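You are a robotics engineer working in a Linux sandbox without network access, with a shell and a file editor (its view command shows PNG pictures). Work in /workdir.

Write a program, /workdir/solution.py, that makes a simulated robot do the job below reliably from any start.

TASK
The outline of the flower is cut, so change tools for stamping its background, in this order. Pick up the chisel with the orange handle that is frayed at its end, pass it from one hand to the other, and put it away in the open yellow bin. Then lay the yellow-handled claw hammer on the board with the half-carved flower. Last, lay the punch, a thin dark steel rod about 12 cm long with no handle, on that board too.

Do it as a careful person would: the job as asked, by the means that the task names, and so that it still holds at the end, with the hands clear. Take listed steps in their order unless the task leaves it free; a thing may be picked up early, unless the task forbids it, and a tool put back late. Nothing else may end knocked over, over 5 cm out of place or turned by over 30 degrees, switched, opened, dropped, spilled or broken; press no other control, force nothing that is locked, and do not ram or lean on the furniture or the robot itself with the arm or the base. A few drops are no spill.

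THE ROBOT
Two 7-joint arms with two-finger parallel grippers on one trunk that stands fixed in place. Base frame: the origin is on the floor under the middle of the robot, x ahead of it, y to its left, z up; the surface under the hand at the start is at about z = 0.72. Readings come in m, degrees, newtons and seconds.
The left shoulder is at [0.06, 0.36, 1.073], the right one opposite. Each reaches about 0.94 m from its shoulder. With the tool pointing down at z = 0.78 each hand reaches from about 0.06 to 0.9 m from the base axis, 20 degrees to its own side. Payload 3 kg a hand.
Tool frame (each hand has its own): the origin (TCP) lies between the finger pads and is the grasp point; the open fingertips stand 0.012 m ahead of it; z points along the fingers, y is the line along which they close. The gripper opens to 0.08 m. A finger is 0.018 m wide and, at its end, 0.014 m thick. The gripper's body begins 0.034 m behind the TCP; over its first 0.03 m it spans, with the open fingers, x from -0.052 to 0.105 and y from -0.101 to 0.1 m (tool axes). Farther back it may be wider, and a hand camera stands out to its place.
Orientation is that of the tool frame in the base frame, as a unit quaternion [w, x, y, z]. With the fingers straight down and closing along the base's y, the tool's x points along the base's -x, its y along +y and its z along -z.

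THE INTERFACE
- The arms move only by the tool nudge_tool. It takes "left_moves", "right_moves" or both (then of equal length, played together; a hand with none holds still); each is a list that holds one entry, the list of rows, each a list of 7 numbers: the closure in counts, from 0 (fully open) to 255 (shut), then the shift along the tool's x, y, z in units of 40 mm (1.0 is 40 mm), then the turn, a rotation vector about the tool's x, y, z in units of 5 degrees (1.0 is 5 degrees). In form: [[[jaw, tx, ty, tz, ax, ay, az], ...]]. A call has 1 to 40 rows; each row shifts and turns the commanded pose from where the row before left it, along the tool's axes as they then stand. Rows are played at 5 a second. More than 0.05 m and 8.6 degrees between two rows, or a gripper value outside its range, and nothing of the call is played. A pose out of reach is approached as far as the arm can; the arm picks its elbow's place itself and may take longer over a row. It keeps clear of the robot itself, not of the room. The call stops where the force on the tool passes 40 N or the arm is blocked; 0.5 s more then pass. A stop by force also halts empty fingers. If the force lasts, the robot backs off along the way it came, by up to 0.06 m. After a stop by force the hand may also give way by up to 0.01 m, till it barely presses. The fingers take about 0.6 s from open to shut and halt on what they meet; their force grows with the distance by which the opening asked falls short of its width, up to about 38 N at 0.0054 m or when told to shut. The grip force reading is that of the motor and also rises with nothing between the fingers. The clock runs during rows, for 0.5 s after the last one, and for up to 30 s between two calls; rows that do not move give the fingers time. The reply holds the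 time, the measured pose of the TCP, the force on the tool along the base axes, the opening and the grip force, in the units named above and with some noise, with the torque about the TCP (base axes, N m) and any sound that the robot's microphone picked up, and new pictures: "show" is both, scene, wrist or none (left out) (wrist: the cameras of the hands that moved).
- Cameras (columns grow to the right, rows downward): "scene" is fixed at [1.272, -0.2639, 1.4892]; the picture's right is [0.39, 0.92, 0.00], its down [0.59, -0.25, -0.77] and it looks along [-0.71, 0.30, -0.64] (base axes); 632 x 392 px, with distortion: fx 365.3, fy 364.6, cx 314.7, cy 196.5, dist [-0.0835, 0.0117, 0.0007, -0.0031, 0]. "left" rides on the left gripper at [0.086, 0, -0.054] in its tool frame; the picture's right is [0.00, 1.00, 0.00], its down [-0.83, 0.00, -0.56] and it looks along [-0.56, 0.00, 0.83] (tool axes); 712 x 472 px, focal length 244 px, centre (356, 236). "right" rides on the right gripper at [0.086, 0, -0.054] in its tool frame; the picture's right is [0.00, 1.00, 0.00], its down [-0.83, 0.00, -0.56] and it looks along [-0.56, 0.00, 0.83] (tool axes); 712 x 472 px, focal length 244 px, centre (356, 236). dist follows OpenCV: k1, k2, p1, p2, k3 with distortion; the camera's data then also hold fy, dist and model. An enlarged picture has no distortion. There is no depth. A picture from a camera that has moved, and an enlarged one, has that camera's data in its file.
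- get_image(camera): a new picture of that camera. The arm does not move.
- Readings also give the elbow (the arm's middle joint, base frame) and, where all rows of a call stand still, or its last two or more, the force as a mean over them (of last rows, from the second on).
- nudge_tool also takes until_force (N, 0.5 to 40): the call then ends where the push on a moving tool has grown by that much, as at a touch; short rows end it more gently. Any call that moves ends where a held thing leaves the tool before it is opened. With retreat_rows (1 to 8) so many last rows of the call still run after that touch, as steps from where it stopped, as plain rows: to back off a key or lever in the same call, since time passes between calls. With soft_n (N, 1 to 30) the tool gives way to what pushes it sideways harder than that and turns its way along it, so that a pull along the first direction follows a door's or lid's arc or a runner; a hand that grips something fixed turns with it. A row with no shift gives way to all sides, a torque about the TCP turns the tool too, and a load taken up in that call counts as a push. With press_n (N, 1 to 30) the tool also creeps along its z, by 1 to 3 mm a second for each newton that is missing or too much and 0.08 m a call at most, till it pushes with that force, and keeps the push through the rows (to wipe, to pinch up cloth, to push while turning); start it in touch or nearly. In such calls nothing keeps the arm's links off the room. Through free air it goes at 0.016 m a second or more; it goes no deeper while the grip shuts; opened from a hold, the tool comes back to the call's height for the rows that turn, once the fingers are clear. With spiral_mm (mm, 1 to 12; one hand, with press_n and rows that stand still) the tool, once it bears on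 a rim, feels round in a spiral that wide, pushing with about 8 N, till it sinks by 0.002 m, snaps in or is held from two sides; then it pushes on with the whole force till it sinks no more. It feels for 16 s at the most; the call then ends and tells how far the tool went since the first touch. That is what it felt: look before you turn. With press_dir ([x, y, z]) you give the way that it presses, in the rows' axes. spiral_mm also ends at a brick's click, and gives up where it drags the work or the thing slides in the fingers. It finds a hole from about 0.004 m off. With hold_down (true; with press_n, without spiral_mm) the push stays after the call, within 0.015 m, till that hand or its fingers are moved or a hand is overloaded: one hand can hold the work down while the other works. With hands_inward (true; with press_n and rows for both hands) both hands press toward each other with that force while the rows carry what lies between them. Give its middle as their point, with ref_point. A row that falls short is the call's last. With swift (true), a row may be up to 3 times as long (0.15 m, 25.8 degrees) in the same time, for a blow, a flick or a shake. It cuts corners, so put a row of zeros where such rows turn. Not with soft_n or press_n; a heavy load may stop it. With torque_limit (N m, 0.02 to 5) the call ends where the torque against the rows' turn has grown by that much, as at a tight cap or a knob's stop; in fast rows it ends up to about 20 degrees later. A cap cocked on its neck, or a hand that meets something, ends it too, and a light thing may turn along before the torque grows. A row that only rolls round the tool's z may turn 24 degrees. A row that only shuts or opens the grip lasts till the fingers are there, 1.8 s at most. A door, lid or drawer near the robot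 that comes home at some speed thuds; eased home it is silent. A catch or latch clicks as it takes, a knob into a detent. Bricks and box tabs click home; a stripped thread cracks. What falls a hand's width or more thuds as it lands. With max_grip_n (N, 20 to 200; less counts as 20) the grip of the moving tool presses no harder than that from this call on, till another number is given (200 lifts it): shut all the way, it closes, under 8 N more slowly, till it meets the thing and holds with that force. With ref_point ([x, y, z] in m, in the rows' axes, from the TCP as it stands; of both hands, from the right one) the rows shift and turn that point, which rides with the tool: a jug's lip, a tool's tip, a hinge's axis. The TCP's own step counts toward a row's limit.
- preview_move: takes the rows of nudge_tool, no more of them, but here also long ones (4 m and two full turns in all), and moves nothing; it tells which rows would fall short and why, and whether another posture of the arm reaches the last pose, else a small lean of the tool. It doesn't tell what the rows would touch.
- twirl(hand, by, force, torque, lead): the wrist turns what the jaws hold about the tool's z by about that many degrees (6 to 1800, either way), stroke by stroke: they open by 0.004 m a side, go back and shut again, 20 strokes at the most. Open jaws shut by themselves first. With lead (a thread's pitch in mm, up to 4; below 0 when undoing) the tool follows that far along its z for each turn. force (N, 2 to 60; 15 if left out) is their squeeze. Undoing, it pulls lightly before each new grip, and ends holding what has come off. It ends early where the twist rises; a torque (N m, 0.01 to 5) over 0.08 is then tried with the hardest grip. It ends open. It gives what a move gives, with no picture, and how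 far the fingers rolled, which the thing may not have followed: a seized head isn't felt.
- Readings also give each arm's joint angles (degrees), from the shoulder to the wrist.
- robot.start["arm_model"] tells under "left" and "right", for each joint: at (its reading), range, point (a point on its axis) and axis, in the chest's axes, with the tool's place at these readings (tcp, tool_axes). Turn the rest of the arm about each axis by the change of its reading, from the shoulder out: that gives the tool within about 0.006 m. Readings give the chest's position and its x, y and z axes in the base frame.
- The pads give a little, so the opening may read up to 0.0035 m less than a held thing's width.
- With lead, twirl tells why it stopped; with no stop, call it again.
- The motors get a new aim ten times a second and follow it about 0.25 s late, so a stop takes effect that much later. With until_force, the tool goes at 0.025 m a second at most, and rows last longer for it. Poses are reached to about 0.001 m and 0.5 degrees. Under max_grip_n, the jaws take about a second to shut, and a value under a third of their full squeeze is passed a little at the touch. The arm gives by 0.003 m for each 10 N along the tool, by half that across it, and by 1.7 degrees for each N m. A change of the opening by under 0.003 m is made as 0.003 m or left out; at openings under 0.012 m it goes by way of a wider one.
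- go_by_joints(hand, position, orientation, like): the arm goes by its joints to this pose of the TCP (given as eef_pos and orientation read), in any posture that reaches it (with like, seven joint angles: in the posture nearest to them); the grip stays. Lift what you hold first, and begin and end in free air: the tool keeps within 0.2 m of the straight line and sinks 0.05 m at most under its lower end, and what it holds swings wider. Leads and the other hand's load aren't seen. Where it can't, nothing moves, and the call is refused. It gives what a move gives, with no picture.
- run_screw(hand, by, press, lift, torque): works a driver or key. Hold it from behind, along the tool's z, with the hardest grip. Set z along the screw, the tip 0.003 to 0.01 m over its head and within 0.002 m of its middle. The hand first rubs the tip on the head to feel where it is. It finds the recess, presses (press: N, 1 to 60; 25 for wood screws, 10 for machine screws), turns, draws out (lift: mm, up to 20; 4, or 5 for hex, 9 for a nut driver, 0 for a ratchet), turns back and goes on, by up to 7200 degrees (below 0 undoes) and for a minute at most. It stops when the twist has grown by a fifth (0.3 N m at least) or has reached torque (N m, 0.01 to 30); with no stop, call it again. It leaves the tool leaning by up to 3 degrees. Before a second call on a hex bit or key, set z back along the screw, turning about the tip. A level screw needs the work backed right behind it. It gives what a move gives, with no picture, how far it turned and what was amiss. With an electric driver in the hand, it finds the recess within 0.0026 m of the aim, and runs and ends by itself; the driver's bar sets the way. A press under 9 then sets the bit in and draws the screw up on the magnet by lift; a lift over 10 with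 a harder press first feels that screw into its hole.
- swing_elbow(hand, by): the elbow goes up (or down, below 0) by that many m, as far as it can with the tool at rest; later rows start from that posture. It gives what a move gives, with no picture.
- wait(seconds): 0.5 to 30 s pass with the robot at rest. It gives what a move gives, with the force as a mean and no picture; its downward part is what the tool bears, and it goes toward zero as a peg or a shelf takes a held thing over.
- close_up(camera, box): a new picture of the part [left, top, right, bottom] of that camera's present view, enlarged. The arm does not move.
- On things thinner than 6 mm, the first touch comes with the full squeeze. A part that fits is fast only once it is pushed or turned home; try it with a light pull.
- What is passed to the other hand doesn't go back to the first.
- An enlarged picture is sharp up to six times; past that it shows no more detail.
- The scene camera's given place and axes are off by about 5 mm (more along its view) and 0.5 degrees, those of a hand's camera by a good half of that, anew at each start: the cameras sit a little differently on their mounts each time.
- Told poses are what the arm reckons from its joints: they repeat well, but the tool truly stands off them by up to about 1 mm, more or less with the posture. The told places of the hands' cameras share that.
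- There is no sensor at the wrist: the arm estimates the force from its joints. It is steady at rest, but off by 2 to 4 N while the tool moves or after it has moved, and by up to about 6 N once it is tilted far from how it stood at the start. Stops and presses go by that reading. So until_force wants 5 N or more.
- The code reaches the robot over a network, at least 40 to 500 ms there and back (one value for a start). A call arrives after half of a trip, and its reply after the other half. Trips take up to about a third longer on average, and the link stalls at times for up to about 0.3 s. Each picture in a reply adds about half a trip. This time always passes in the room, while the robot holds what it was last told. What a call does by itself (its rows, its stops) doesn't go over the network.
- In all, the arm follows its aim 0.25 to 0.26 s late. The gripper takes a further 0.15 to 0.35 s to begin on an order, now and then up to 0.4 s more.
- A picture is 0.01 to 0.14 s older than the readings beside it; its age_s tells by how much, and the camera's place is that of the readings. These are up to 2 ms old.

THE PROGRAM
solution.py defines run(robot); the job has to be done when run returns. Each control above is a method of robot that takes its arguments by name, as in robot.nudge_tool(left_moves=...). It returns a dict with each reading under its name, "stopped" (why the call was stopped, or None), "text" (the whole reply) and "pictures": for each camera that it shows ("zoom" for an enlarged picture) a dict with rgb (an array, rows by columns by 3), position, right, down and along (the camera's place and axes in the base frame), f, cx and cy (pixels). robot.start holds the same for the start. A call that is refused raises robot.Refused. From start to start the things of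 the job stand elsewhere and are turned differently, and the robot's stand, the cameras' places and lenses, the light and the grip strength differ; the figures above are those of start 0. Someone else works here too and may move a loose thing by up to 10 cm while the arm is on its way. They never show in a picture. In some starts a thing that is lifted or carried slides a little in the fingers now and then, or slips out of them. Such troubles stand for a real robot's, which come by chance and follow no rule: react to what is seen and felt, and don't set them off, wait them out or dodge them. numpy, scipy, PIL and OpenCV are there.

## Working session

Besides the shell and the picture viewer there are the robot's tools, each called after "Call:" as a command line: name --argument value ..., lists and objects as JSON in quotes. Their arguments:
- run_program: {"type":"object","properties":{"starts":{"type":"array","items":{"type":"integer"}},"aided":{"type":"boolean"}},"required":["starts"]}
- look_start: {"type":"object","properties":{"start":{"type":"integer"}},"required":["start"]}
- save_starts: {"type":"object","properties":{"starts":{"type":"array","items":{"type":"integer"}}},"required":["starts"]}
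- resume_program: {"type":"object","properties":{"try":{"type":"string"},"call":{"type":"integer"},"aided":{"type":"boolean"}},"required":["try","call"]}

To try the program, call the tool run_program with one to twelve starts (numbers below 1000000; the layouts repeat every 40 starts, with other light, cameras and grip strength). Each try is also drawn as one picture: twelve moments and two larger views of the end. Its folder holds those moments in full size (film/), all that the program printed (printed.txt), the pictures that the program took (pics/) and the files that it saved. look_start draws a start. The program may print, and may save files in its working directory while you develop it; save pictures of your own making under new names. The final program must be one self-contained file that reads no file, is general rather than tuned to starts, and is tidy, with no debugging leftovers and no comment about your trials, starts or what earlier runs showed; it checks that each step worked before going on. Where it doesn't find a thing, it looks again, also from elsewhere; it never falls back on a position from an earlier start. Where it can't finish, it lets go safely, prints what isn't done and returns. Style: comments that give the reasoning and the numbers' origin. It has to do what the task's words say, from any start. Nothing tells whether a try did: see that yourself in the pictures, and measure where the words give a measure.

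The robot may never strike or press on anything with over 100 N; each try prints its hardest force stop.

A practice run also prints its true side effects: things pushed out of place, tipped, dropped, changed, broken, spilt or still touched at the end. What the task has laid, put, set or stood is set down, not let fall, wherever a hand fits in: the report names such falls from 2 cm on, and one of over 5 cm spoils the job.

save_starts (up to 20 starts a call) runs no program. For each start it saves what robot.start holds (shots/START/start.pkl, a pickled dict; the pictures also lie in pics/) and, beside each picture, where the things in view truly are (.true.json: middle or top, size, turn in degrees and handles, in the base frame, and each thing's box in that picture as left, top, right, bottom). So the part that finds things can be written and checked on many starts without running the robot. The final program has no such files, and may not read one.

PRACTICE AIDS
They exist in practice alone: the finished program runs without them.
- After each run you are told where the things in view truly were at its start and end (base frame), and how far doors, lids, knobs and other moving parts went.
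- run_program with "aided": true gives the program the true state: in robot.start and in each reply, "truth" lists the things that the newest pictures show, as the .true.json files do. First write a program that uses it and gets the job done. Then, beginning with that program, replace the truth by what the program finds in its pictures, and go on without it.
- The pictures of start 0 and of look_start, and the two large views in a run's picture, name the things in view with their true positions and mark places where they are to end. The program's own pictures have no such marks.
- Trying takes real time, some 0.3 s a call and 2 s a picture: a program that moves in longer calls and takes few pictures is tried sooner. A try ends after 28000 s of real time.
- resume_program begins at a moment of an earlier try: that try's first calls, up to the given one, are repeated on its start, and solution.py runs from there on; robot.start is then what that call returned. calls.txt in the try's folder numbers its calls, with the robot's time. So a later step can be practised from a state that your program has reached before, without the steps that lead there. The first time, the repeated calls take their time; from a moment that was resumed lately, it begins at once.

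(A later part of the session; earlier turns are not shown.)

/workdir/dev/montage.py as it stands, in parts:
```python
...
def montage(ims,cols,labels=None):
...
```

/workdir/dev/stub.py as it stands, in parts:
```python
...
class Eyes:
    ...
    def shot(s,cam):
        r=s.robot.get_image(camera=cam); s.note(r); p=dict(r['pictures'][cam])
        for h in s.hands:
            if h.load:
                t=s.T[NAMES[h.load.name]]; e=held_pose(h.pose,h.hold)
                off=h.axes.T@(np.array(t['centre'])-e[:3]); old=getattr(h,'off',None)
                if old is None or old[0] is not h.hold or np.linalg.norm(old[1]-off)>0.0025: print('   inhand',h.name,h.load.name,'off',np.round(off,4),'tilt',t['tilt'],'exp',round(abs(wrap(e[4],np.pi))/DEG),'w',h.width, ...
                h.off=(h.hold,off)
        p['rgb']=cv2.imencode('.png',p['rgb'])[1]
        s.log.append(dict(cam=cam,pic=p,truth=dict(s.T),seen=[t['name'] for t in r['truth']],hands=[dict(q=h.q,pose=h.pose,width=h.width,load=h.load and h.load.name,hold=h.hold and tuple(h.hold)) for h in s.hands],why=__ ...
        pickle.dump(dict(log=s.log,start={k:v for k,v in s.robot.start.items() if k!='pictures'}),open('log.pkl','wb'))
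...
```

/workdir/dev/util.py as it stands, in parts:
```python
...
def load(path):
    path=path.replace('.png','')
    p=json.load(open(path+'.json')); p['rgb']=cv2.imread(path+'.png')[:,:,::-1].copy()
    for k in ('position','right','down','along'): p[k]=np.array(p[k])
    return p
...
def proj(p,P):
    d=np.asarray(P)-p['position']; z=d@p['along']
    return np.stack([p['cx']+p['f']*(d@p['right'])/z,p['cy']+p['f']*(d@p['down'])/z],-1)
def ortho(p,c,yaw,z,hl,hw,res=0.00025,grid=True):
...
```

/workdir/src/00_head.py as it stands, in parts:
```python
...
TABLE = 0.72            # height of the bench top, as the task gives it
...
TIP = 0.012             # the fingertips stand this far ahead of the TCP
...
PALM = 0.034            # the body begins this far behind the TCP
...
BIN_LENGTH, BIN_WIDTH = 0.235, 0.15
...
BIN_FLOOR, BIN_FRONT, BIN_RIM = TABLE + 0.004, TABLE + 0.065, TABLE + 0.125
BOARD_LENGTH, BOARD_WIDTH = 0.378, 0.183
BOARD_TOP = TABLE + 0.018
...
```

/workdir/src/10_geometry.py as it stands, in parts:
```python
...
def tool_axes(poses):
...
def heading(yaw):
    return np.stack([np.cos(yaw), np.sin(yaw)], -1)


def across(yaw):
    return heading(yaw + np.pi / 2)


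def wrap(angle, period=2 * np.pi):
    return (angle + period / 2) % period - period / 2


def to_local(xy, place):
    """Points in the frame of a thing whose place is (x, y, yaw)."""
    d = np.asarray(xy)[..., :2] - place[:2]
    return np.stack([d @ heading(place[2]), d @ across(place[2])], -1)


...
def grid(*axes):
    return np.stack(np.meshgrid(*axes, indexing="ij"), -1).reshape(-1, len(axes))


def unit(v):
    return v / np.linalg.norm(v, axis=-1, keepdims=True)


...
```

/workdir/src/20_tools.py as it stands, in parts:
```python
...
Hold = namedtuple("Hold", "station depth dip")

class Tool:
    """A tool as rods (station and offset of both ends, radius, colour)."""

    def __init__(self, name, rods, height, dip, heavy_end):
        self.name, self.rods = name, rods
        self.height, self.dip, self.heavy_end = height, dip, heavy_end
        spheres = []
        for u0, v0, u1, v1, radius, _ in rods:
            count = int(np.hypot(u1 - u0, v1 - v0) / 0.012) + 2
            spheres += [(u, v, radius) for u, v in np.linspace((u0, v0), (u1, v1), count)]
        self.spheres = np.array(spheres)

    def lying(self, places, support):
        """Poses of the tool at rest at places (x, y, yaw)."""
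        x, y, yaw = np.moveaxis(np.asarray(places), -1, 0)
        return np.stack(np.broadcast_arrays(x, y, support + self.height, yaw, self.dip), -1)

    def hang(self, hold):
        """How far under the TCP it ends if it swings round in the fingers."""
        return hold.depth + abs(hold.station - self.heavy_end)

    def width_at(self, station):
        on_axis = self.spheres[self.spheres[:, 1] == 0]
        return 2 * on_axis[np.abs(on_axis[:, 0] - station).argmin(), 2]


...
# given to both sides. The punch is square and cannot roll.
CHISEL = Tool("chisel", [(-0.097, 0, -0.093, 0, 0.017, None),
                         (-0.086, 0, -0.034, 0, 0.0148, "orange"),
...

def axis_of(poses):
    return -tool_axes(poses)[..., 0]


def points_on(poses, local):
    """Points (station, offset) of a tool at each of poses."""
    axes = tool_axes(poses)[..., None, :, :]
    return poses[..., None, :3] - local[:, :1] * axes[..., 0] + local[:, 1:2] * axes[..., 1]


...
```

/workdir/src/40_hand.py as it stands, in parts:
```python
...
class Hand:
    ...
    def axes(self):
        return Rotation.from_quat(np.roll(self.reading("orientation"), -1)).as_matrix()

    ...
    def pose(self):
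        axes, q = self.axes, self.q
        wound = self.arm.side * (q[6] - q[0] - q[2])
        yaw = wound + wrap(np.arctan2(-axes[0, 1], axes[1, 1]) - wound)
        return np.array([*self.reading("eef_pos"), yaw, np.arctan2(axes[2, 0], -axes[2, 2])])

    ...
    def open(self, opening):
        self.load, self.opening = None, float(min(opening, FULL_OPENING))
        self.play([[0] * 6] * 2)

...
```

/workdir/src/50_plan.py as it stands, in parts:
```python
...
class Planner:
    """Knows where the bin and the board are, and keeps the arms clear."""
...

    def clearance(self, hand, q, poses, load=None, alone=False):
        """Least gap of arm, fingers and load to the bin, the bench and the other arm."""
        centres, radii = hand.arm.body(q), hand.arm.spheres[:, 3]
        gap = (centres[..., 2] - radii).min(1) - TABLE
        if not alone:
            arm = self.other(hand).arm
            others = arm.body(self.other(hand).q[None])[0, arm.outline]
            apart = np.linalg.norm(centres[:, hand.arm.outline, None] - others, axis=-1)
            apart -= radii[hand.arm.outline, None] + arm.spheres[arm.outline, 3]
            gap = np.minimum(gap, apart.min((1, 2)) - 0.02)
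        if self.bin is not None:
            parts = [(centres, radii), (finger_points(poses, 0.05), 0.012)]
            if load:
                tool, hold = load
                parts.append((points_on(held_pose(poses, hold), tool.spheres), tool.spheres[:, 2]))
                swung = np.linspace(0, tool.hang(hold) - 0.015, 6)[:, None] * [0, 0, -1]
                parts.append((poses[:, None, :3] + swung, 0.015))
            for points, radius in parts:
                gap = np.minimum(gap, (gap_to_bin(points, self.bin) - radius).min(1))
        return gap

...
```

```bash
cd /workdir && cat > dev/data.py <<'EOF'
import pickle,glob,cv2,numpy as np
NAMES={'chisel':'flat chisel with the frayed handle','hammer':'claw hammer','punch':'matting punch','bin':'offcut bin','board':'half-carved flower board'}
def entries(pat='*'):
    for f in sorted(glob.glob(f'/workdir/runs/{pat}/log.pkl')):
        d=pickle.load(open(f,'rb'))
        if not isinstance(d,dict) or 'log' not in d: continue
        for k,e in enumerate(d['log']):
            e['id']=f.split('/')[-2].replace('start','')+f':{k}'; e['start']=d['start']; e['k']=k
            yield e
def pic(e):
    p=dict(e['pic']); p['rgb']=cv2.imdecode(p['rgb'],1)
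    for k in ('position','right','down','along'): p[k]=np.array(p[k])
    return p
EOF
python3 - <<'EOF'
import sys; sys.path.insert(0,'/workdir/dev')
from data import *; from util import proj; from montage import montage
ims=[];labs=[]
for e in list(entries('006*'))+list(entries('01[45]*')):
    if e['cam']=='scene' or any(h['load'] for h in e['hands']): continue
    t=e['truth'].get(NAMES['punch'])
    if not t or NAMES['punch'] not in e['seen']: continue
    p=pic(e); c=np.array(t['centre']); d=np.linalg.norm(c-p['position'])
    if not(e['why']=='survey' or d<0.3): continue
    u,v=proj(p,c)
    if not(0<u<712 and 0<v<472): continue
    r=int(0.1/d*244)+10
    im=cv2.getRectSubPix(p['rgb'],(2*r,2*r),(float(u),float(v)))[:,:,::-1]
    ims.append(cv2.resize(im,(200,200),interpolation=cv2.INTER_CUBIC)); labs.append(e['id'])
print(len(ims))
cv2.imwrite('/workdir/tmp/m.png',montage(ims[:56],8,labs[:56]))
EOF
```

```text
63
```

View /workdir/tmp/m.png

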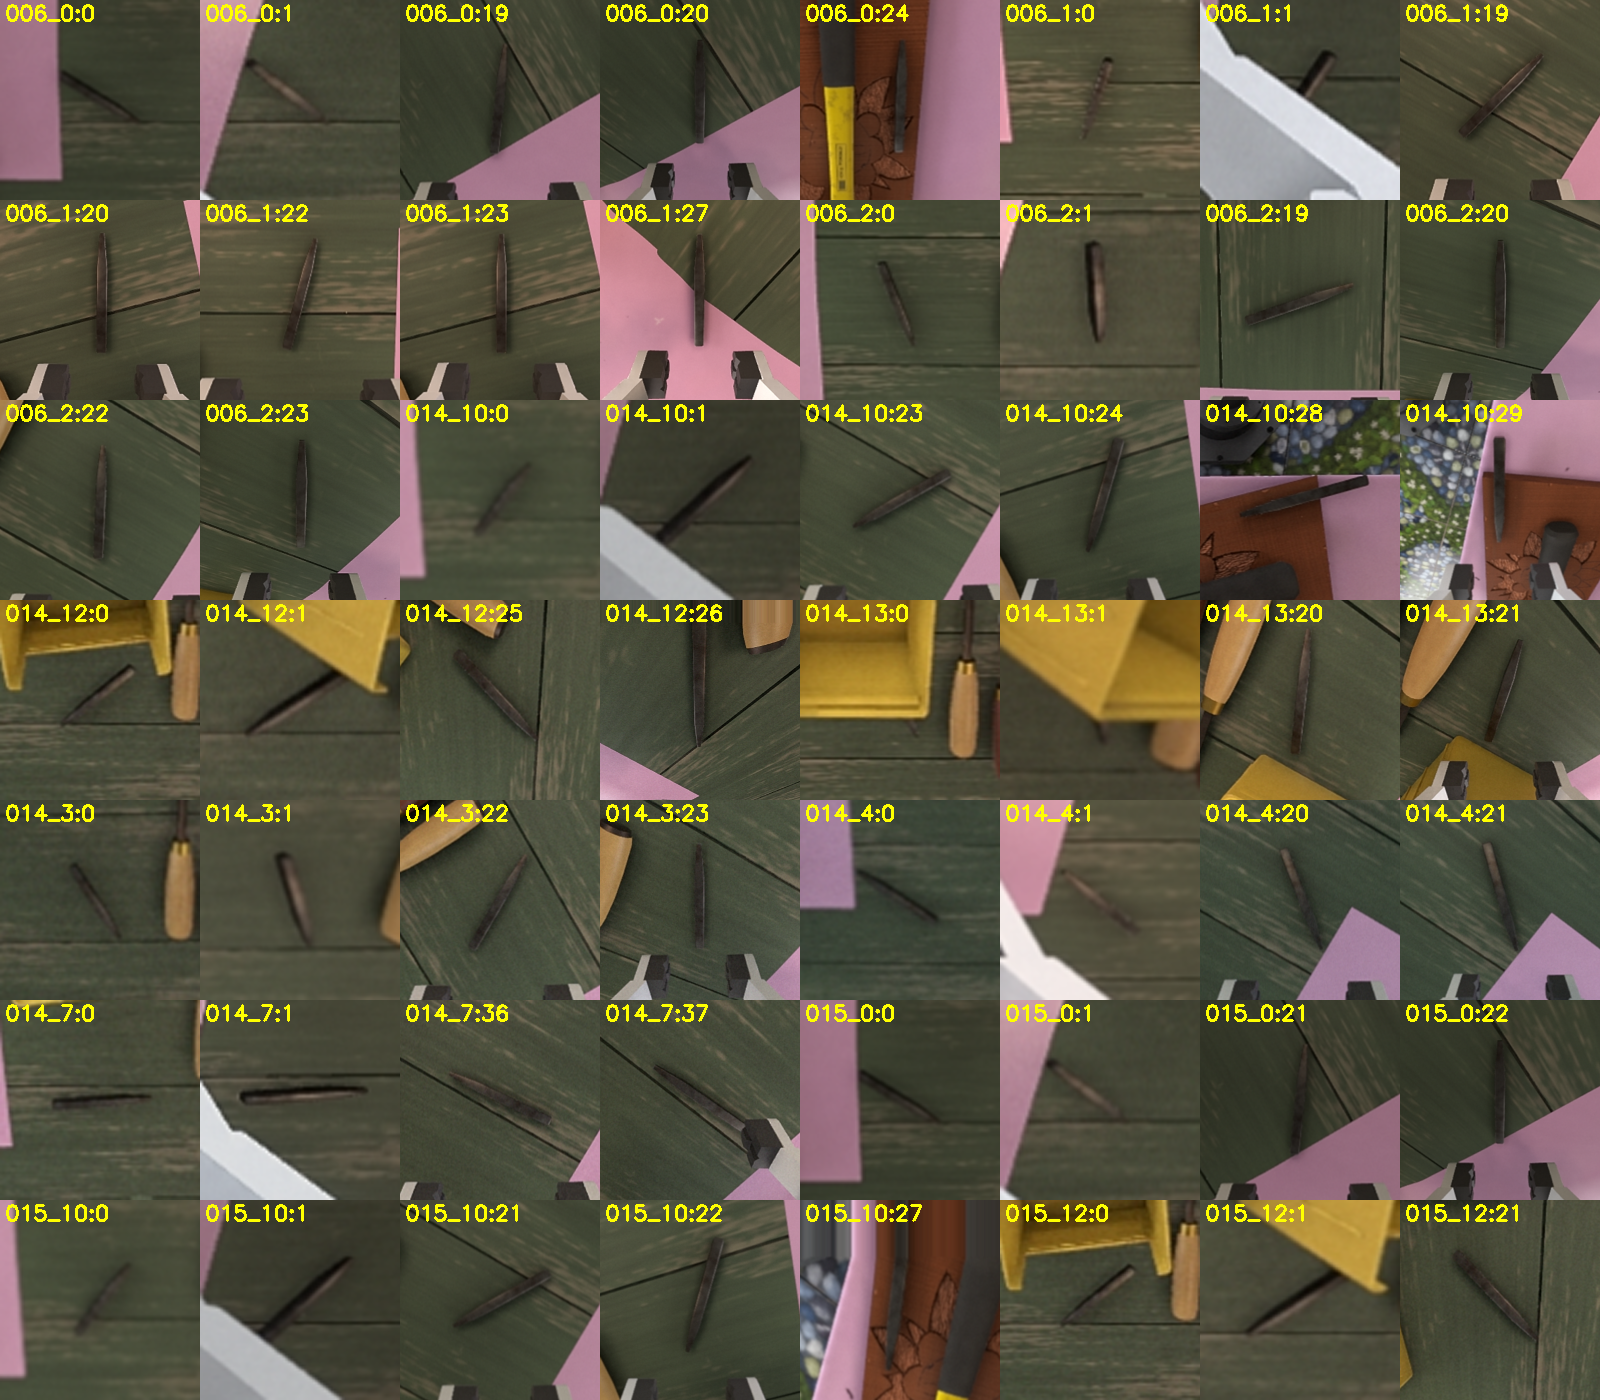

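```bash
cd /workdir && cat > tmp/stat.py <<'EOF'
import sys; sys.path[:0]=['/workdir','/workdir/dev']
from data import *; from util import proj
from collections import defaultdict
S=defaultdict(list); prof=defaultdict(list)
def feat(p):
    l=np.log(cv2.GaussianBlur(p['rgb'].astype(np.float32),(0,0),0.8)+8)
    return np.dstack([l[...,0]-l[...,1],l[...,1]-l[...,2],l[...,1]])
parts={'chisel':dict(fray=(-0.1,-0.085,0.008),handle=(-0.06,-0.01,0.008),blade=(0.03,0.095,0.002)),
 'hammer':dict(head=(-0.145,-0.125,0.01),neck=(-0.09,0.04,0.008),grip=(0.07,0.14,0.008)),
 'punch':dict(punch=(-0.04,0.04,0.002)),'board':dict(board=(-0.17,0.17,0.07)),'bin':dict(bin=(-0.1,0.1,0.06))}
for e in list(entries('006*'))+list(entries('01[45]*')):
    if e['cam']=='scene' or any(h['load'] for h in e['hands']): continue
    p=pic(e); F=feat(p)
    for n,ps in parts.items():
        if NAMES[n] not in e['seen']: continue
        t=e['truth'][NAMES[n]]; c=np.array(t['centre']); y=np.radians(t['yaw']-90*(n in('hammer','bin')))
        u=np.array([np.cos(y),np.sin(y),0]); v=np.array([-np.sin(y),np.cos(y),0])
        if n=='hammer': c=c-0.004*v
        if np.linalg.norm(c-p['position'])>0.55: continue
        inbin=np.linalg.norm(c[:2]-e['truth'][NAMES['bin']]['centre'][:2])<0.06 and n=='chisel'
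        for k,(a,b,w) in ps.items():
            P=c+np.linspace(a,b,12)[:,None,None]*u+np.linspace(-w,w,5)[:,None]*v
            q=proj(p,P.reshape(-1,3)).astype(int)
            if (q<0).any() or (q>=[712,300]).any(): continue
            f=F[q[:,1],q[:,0]]; S[k+'_inbin'*int(inbin)].append(np.r_[np.median(f,0),f.std(0)])
        if n=='punch':
            P=c+np.linspace(-.04,.04,12)[:,None,None]*u+np.array([-0.015,0.015])[:,None]*v
            q=proj(p,P.reshape(-1,3)).astype(int)
            if not((q<0).any() or (q>=[712,300]).any()) and c[2]<0.73: f=F[q[:,1],q[:,0]]; S['side'].append(np.r_[np.median(f,0),f.std(0)])
np.set_printoptions(precision=2,suppress=True,linewidth=200)
for k,v in S.items():
    v=np.array(v); print(f'{k:14s}',len(v),'p10',np.percentile(v[:,:3],10,0),'med',np.median(v[:,:3],0),'p90',np.percentile(v[:,:3],90,0),'within',np.median(v[:,3:],0))
EOF
python3 tmp/stat.py
python3 - <<'EOF'
import sys; sys.path[:0]=['/workdir','/workdir/dev']
from data import *; from util import ortho; from montage import montage
ims=[]
for e in entries('015_start0'):
    if e['why']=='view' and e['cam']!='scene':
        for n,hl in (('chisel',.17),('hammer',.17),('punch',.17)):
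            t=e['truth'][NAMES[n]]; p=pic(e)
            if np.linalg.norm(np.array(t['centre'])-p['position'])<0.34 and len(ims)<5:
                ims.append(ortho(p,t['centre'],t['yaw']-90*(n=='hammer'),t['centre'][2],hl,0.07 if n=='hammer' else 0.035,0.0003))
cv2.imwrite('/workdir/tmp/m.png',np.vstack(ims))
EOF
```

```text
bin            15 p10 [0.24 0.95 4.38] med [0.27 0.98 4.6 ] p90 [0.3  1.05 4.71] within [0.02 0.14 0.2 ]
fray           45 p10 [0.31 0.38 4.24] med [0.5  0.57 4.43] p90 [0.54 0.66 4.8 ] within [0.08 0.12 0.2 ]
handle         41 p10 [0.51 0.61 4.22] med [0.53 0.67 4.36] p90 [0.55 0.74 4.52] within [0.03 0.14 0.1 ]
blade          19 p10 [0.23 0.07 3.79] med [0.24 0.15 3.99] p90 [0.27 0.19 4.14] within [0.02 0.04 0.09]
board          16 p10 [0.57 0.4  3.98] med [0.58 0.42 4.17] p90 [0.62 0.43 4.23] within [0.04 0.05 0.07]
head           52 p10 [0.17 0.06 3.68] med [0.23 0.1  3.86] p90 [0.29 0.14 4.06] within [0.02 0.02 0.05]
handle_inbin   18 p10 [0.38 0.72 3.89] med [0.55 0.8  4.17] p90 [0.58 1.   4.4 ] within [0.03 0.19 0.07]
blade_inbin    17 p10 [0.23 0.32 3.42] med [0.26 0.64 3.58] p90 [0.31 0.89 4.37] within [0.02 0.13 0.12]
neck           43 p10 [0.16 1.45 4.9 ] med [0.18 1.6  5.05] p90 [0.22 1.68 5.13] within [0.01 0.26 0.11]
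grip           35 p10 [0.07 0.05 3.77] med [0.09 0.07 3.96] p90 [0.11 0.1  4.06] within [0.01 0.01 0.03]
punch          62 p10 [0.08 0.09 3.75] med [0.1  0.12 3.99] p90 [0.16 0.15 4.16] within [0.03 0.02 0.18]
side           50 p10 [-0.07  0.21  4.15] med [-0.04  0.24  4.25] p90 [0.04 0.28 4.36] within [0.03 0.02 0.08]
fray_inbin     20 p10 [0.2  0.53 3.92] med [0.51 0.81 4.12] p90 [0.59 1.02 4.66] within [0.05 0.14 0.1 ]
```

View /workdir/tmp/m.png

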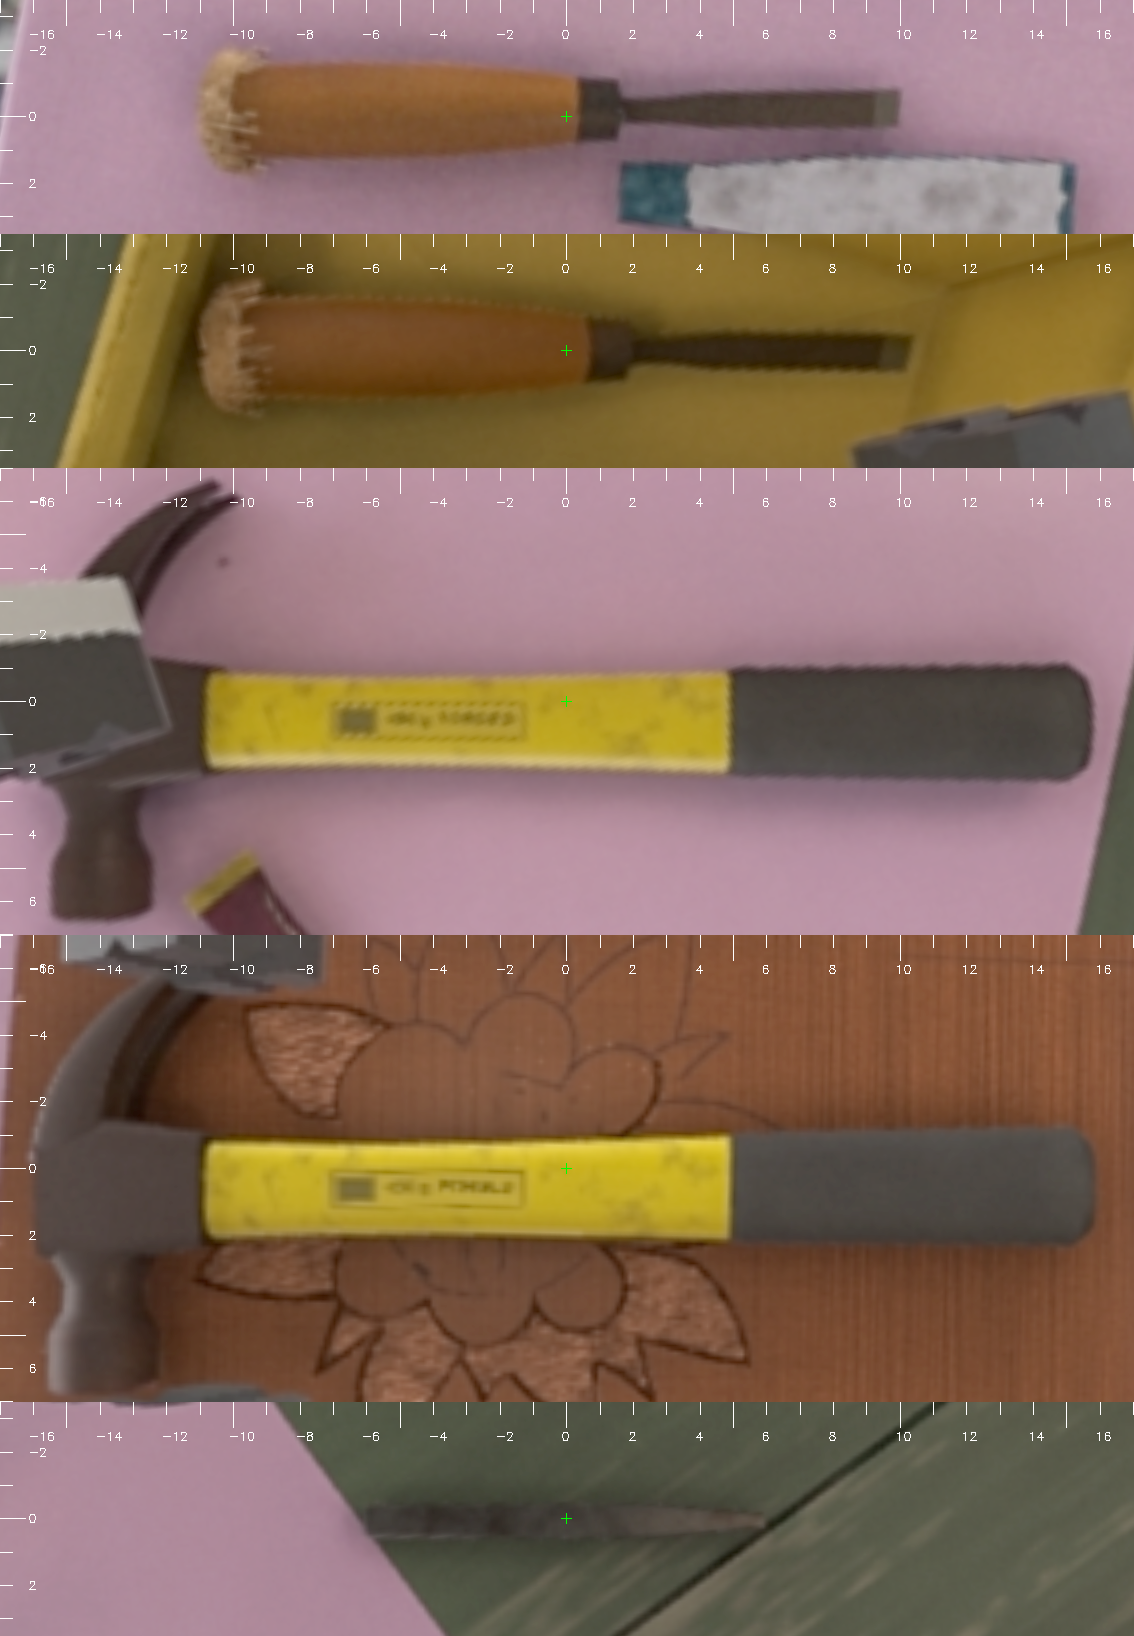

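```bash
cd /workdir && cat > src/30_eyes.py <<'EOF'
# ---------------------------------------------------------------------------
# Seeing
# ---------------------------------------------------------------------------

# Colours as log(red / green), log(green / blue) and log(green), each with its
# spread. The ratios hardly change with light and shade, and a camera's cast
# (about 0.05) is half of the least spread.
COLOURS = {
    "orange": ((0.53, 0.68, 4.35), (0.10, 0.22, 0.5)),
    "fibre": ((0.34, 0.48, 4.7), (0.13, 0.18, 0.5)),
    "steel": ((0.14, 0.11, 3.95), (0.13, 0.10, 0.5)),
    "yellow": ((0.19, 1.45, 5.05), (0.12, 0.45, 0.5)),
    "bin": ((0.27, 1.02, 4.7), (0.13, 0.30, 0.7)),
    "board": ((0.56, 0.42, 4.15), (0.13, 0.13, 0.6)),
}

# All that the arms can reach of the bench: ranges of x and y.
BENCH = np.array([[0.28, 1.02], [-0.62, 0.68]])


class View:
    """A hand camera's picture, without what the hand's own fingers cover."""

    def __init__(self, picture, hand):
        self.origin = np.array(picture["position"], float)
        f = picture["f"]
        self.matrix = (np.array([[f, 0, picture["cx"]], [0, f, picture["cy"]], [0, 0, 1]])
                       @ np.array([picture[axis] for axis in ("right", "down", "along")]))
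        smooth = cv2.GaussianBlur(picture["rgb"].astype(np.float32), (0, 0), 0.8)
        # Adding 8 keeps the grain of dark pixels out of the ratios.
        red, green, blue = np.log(smooth + 8).transpose(2, 0, 1)
        self.colour = np.dstack([red - green, green - blue, green])
        self.colour[self.covered_by(hand)] = np.nan
        self.likenesses = {}

    def covered_by(self, hand):
        """The picture's rim, and the fingers and body with 0.003 m to spare."""
        covered = np.ones(self.colour.shape[:2], np.uint8)
        covered[1:-1, 1:-1] = 0
        half = hand.width / 2
        finger = np.vstack([grid([-0.012, 0.011], [half, half + 0.017], [TIP + 0.002]),
                            grid([-0.013, 0.013], [half, half + 0.03], [-PALM])])
        body = grid([-0.02, 0.025], [-0.1, 0.1], [-PALM + 0.003, -0.05])
        for part in (finger, finger * [1, -1, 1], body):
            pixels = self.pixels(hand.pose[:3] + part @ hand.axes.T)
            cv2.fillConvexPoly(covered, cv2.convexHull(pixels.astype(np.int32)), 1)
        return covered > 0

    def pixels(self, points):
        seen = (points - self.origin) @ self.matrix.T
        return seen[..., :2] / np.maximum(seen[..., 2:], 1e-4)

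    def sample(self, image, points):
        """Values of an image where points show in it; NaN if they do not show."""
        pixels = self.pixels(points)
        height, width = image.shape[:2]
        return image[np.clip(pixels[..., 1], 0, height - 1).astype(np.int32),
                     np.clip(pixels[..., 0], 0, width - 1).astype(np.int32)]

    def likeness(self, name):
        """How like a colour each pixel is, from 0 to 1."""
        if name not in self.likenesses:
            middle, spread = np.array(COLOURS[name], np.float32)
            self.likenesses[name] = np.exp(-0.5 * (((self.colour - middle) / spread) ** 2).sum(2))
        return self.likenesses[name]

    def rays(self, stride):
        """Directions of every so-manyth pixel that looks downward, and those pixels."""
        height, width = self.colour.shape[:2]
        pixels = grid(np.arange(0, width, stride), np.arange(0, height, stride))
        rays = np.column_stack([pixels + 0.5, np.ones(len(pixels))]) @ np.linalg.inv(self.matrix).T
        free = np.isfinite(self.colour[pixels[:, 1], pixels[:, 0], 0]) & (rays[:, 2] < -0.25)
        return rays[free], pixels[free]


def in_chunks(score, candidates, size):
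    return np.concatenate([score(candidates[i:i + size]) for i in range(0, len(candidates), size)])


def climb(score, best, steps, rounds):
    """Follow a score uphill on ever finer grids; returns the top and its score."""
    around = grid(*[[0, -1, 1]] * len(steps)) * steps
    for _ in range(rounds):
        scores = score(best + around)
        best = best + around[scores.argmax()]
        if scores.argmax() == 0:
            around = around / 2
    return best, scores.max()


def distinct(candidates, scores, count, apart):
    """The best candidates that are not near a better one."""
    chosen = []
    while len(chosen) < count and np.isfinite(scores).any():
        chosen.append(candidates[np.nanargmax(scores)])
        change = candidates - chosen[-1]
        near = (np.linalg.norm(change[:, :2], axis=1) < apart) & (np.cos(change[:, 2]) > 0.9)
        scores = np.where(near, np.nan, scores)
    return chosen


# -- tools: each rod has to stand out from what lies on both sides and past its ends --

def rod_contrasts(view, rod, poses):
    """By how much a rod at poses is more of its colour than its surroundings.

    One value for every 0.012 m of its length, and two for either end. Taking the
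    worse side keeps edges and shadows from passing as rods.
    """
    ends = points_on(poses, np.array([rod.start, rod.end])).astype(np.float32)
    axis = unit(ends[:, 1] - ends[:, 0])
    sight = unit(ends - view.origin.astype(np.float32))
    side = unit(np.cross(axis, sight[:, 0]))
    image = view.likeness(rod.colour)
    along = np.linspace(0, 1, rod.count, dtype=np.float32)[:, None]
    middles = ends[:, :1] + along * (ends[:, 1:] - ends[:, :1])
    radii = rod.radii[0] + along * (rod.radii[1] - rod.radii[0])
    offsets = radii * [-0.7, 0, 0.7, -1, -1, 1, 1] + [0, 0, 0, -0.0015, -0.004, 0.0015, 0.004]
    values = view.sample(image, middles[:, :, None] + offsets[..., None] * side[:, None, None])
    beside = np.fmax(values[..., 3:5].mean(-1), values[..., 5:].mean(-1))
    contrasts = [values[..., :3].mean(-1) - beside]
    for end, outward in ((0, -1), (1, 1)):
        offsets = outward * (rod.radii[end] + np.array([-0.002, -0.005, 0.002, 0.005]))
        onward = np.cross(sight[:, end], side)
        values = view.sample(image, ends[:, end, None] + offsets[:, None] * onward[:, None])
        contrasts.append(values[:, :2] - values[:, 2:])
    return np.hstack(contrasts)


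def tool_match(tool, views, poses, least_seen=0.7):
    """Mean contrast of a tool at poses; it suffers if less than a share is in view."""
    contrasts = np.hstack([rod_contrasts(view, rod, poses)
                           for view in views for rod in tool.rods if rod.colour])
    # The root makes a faint outline all round count for more than a strong piece.
    contrasts = np.sign(contrasts) * np.sqrt(np.abs(contrasts))
    return np.nansum(contrasts, 1) / np.maximum(np.isfinite(contrasts).sum(1),
                                                least_seen * contrasts.shape[1])


# -- the bin and the board: boxes whose outline has to cover just their colour --

def box_match(name, size, views, places, stride):
    """Overlap over union of a box's outline and the pixels of its colour around it.

    Rays that go in at the bin's top and out over its low wall miss it.
    """
    length, width, top = size
    both = either = 1e-6
    for view in views:
        rays, pixels = view.rays(stride)
        at_top, at_foot = ((z - view.origin[2]) / rays[:, 2] for z in (top, TABLE))
        spots = view.origin[:2] + rays[:, :2] * (at_top + at_foot)[:, None] / 2
        near = np.linalg.norm(spots - places[:, :2].mean(0), axis=1) < 0.24 + np.ptp(places[:, :2], axis=0).max()
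        rays, pixels, at_top, at_foot = rays[near], pixels[near], at_top[near], at_foot[near]
        coloured = np.clip(4 * view.likeness(name)[pixels[:, 1], pixels[:, 0]] - 0.6, 0, 1)
        spans = []
        for direction, half in ((heading(places[:, 2]), length / 2), (across(places[:, 2]), width / 2)):
            start = ((view.origin[:2] - places[:, :2]) * direction).sum(1, keepdims=True)
            speed = direction @ rays[:, :2].T + 1e-9
            spans.append(((-half - start) / speed, (half - start) / speed))
        enters = np.maximum(np.minimum(*spans[0]), np.minimum(*spans[1]))
        leaves = np.minimum(np.maximum(*spans[0]), np.maximum(*spans[1]))
        hit = np.maximum(enters, at_top) < np.minimum(leaves, at_foot)
        if name == "bin":
            at_wall = (BIN_FRONT - view.origin[2]) / rays[:, 2]
            hit &= ~((enters < at_top) & (leaves == spans[0][1]) & (leaves < at_wall))
        shared = hit @ coloured
        both, either = both + shared, either + hit.sum(1) + coloured.sum() - shared
    return both / either


class Eyes:
    """Finds things in views. Each finder gives None if nothing fits well enough."""

    def __init__(self, robot, plan):
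        self.robot, self.plan = robot, plan

    def look(self, hand):
        return View(self.robot.get_image(camera=hand.name)["pictures"][hand.name], hand)

    def find_box(self, name, size, views, near):
        spots = grid(*(np.arange(low, high, 0.03) for low, high in BENCH))
        if near is not None:
            spots = near[:2] + grid(*[np.linspace(-0.12, 0.12, 9)] * 2)
        else:
            points = np.column_stack([spots, np.full(len(spots), (TABLE + size[2]) / 2)])
            spots = spots[np.any([view.sample(view.likeness(name), points) > 0.3 for view in views], 0)]
        if not len(spots):
            return []
        yaws = np.arange(0, 360 if name == "bin" else 180, 15) * DEG
        places = np.column_stack([np.repeat(spots, len(yaws), 0), np.tile(yaws, len(spots))])
        scores = in_chunks(lambda p: box_match(name, size, views, p, 10), places, len(yaws))
        starts = distinct(places, scores, 4, 0.1) + ([] if near is None else [near])
        fits = [climb(lambda p: box_match(name, size, views, p, 5), start, [0.015, 0.015, 0.1], 10)
                for start in starts]
        return sorted(fits, key=lambda fit: -fit[1])

    def search(self, tool, views, near=None):
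        """Fits of a lying tool, the best first."""
        key = tool.key
        radius = min(key.radii[0], 0.008)
        ranges = BENCH if near is None else near[:2, None] + [-0.2, 0.2]
        spots = grid(*(np.arange(low, high, 0.8 * radius) for low, high in ranges))
        points = np.column_stack([spots, self.plan.support(spots) + tool.height])
        ring = 2 * key.radii[0] * np.column_stack([heading(np.arange(8) * 45 * DEG), np.zeros(8)])
        stands_out = np.fmax.reduce([
            view.sample(view.likeness(key.colour), points)
            - view.sample(view.likeness(key.colour), points[:, None] + ring).mean(1) for view in views])
        spots = spots[np.argsort(-np.nan_to_num(stands_out))[:800]]
        yaws = np.tile(np.arange(0, 360, 6) * DEG, len(spots))
        spots = np.repeat(spots, 60, 0) - (key.start[0] + key.end[0]) / 2 * heading(yaws)
        places = np.column_stack([spots, yaws])

        def score(places):
            return tool_match(tool, views, tool.lying(places, self.plan.support(places)))
        starts = distinct(places, in_chunks(score, places, 4000), 8, 0.03)
        fits = [climb(score, start, [0.004, 0.004, 0.04], 14) for start in starts]
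        return sorted(fits, key=lambda fit: -fit[1])
EOF
python3 - <<'EOF'
p='/workdir/src/20_tools.py'; s=open(p).read()
a=s.index('class Tool:'); b=s.index('    def lying(')
s=s[:a]+'''class Rod:
    """A rod with round ends: station and offset of both, their radii, its colour."""

    def __init__(self, start, end, radii, colour=None):
        self.start, self.end, self.radii, self.colour = start, end, radii, colour
        self.count = int(np.linalg.norm(np.subtract(end, start)) / 0.012) + 2


class Tool:
    """A tool as rods; the first is the one by which it is sought."""

    def __init__(self, name, rods, height, dip, heavy_end):
        self.name, self.rods, self.key = name, rods, rods[0]
        self.height, self.dip, self.heavy_end = height, dip, heavy_end
        self.spheres = np.vstack([np.linspace((*rod.start, rod.radii[0]), (*rod.end, rod.radii[1]),
                                              rod.count) for rod in rods])

'''+s[b:]
a=s.index('CHISEL = Tool('); b=s.index('def axis_of')
s=s[:a]+'''CHISEL = Tool("chisel", [Rod((-0.08, 0), (-0.007, 0), (0.0152, 0.0125), "orange"),
                         Rod((-0.1, -0.008), (-0.1, 0.008), (0.007, 0.007), "fibre"),
                         Rod((0.012, 0), (0.1, 0), (0.005, 0.005), "steel")],
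              height=0.0138, dip=3.2 * DEG, heavy_end=-0.1055)
HAMMER = Tool("hammer", [Rod((-0.093, 0), (0.036, 0), (0.0135, 0.0135), "yellow"),
                         Rod((0.064, 0), (0.139, 0), (0.016, 0.016), "steel"),
                         Rod((-0.139, -0.045), (-0.139, 0.045), (0.013, 0.013), "steel"),
                         Rod((-0.13, 0.055), (-0.105, 0.062), (0.01, 0.01)),
                         Rod((-0.13, -0.055), (-0.105, -0.062), (0.01, 0.01))],
              height=0.014, dip=0.0, heavy_end=-0.1535)
PUNCH = Tool("punch", [Rod((-0.054, 0), (0.055, 0), (0.0055, 0.004), "steel")],
             height=0.005, dip=0.0, heavy_end=0.0)


'''+s[b:]
open(p,'w').write(s)
p='/workdir/src/50_plan.py'; s=open(p).read()
s=s.replace('''    def clearance(''','''    def support(self, xy):
        """Height of what lies under points: the bench, the board or the bin's floor."""
        z = np.full(np.shape(xy)[:-1], TABLE)
        for place, size, top in ((self.board, (BOARD_LENGTH, BOARD_WIDTH), BOARD_TOP),
                                 (self.bin, (BIN_LENGTH, BIN_WIDTH), BIN_FLOOR)):
            if place is not None:
                z[(2 * np.abs(to_local(xy, place)) < size).all(-1)] = top
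        return z

    def clearance(''',1)
open(p,'w').write(s)
EOF
cat > dev/ev.py <<'EOF'
import sys,types,importlib.util,glob,time
sys.path[:0]=['/workdir','/workdir/dev']
from data import *
src=''.join(open(f).read() for f in sorted(glob.glob('/workdir/src/[0-6]*.py')))
S=types.ModuleType('S'); exec(compile(src,'all','exec'),S.__dict__)
open('/workdir/tmp/all.py','w').write(src)
DEG=S.DEG
def fake_hand(h):
    return types.SimpleNamespace(pose=h['pose'],axes=S.tool_axes(h['pose']),width=h['width'],hold=h['hold'] and S.Hold(*h['hold']),load=h['load'] and getattr(S,h['load'].upper()))
def view(e):
    return S.View(pic(e),fake_hand(e['hands'][e['cam']=='right']))
def place(e,n):
    t=e['truth'][NAMES[n]]; y=(t['yaw']-90*(n in('hammer','bin')))*DEG; c=np.array(t['centre'][:2])
    if n=='hammer': c=c-0.005*S.across(y)
    return np.array([*c,y])
def eyes(e):
    plan=S.Planner([]); plan.bin=place(e,'bin'); plan.board=place(e,'board')
    return S.Eyes(None,plan)
def err(p,t,period=2*np.pi):
    return np.r_[S.to_local(p,t)*1000,S.wrap(p[2]-t[2],period)/DEG]
def draw(v,rgb,tool,pose,col=(0,255,0)):
    for r in tool.rods:
        if r.colour:
            q=v.pixels(S.points_on(pose,np.array([r.start,r.end]))).astype(int)
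            cv2.line(rgb,tuple(map(int,q[0])),tuple(map(int,q[1])),col,1); cv2.circle(rgb,tuple(map(int,q[0])),2,col,1)
np.set_printoptions(precision=2,suppress=True,linewidth=200)
EOF
python3 - <<'EOF'
import sys; sys.path.insert(0,'/workdir/dev')
from ev import *; from montage import montage
ims=[]
for pat,ks in (('015_start3',(0,4,11,12)),('006_start2',(1,4)),('015_start10',(3,11)),('014_start7',(1,))):
  for e in entries(pat):
    if e['k'] in ks:
        v=view(e); im=pic(e)['rgb'][:,:,::-1].copy(); m=np.isnan(v.colour[...,0]).astype(np.uint8)
        cv2.drawContours(im,cv2.findContours(m,cv2.RETR_LIST,cv2.CHAIN_APPROX_SIMPLE)[0],-1,(0,255,0),1); ims.append(im)
cv2.imwrite('/workdir/tmp/m.png',montage(ims,3))
EOF
```

```text
(no output)
```

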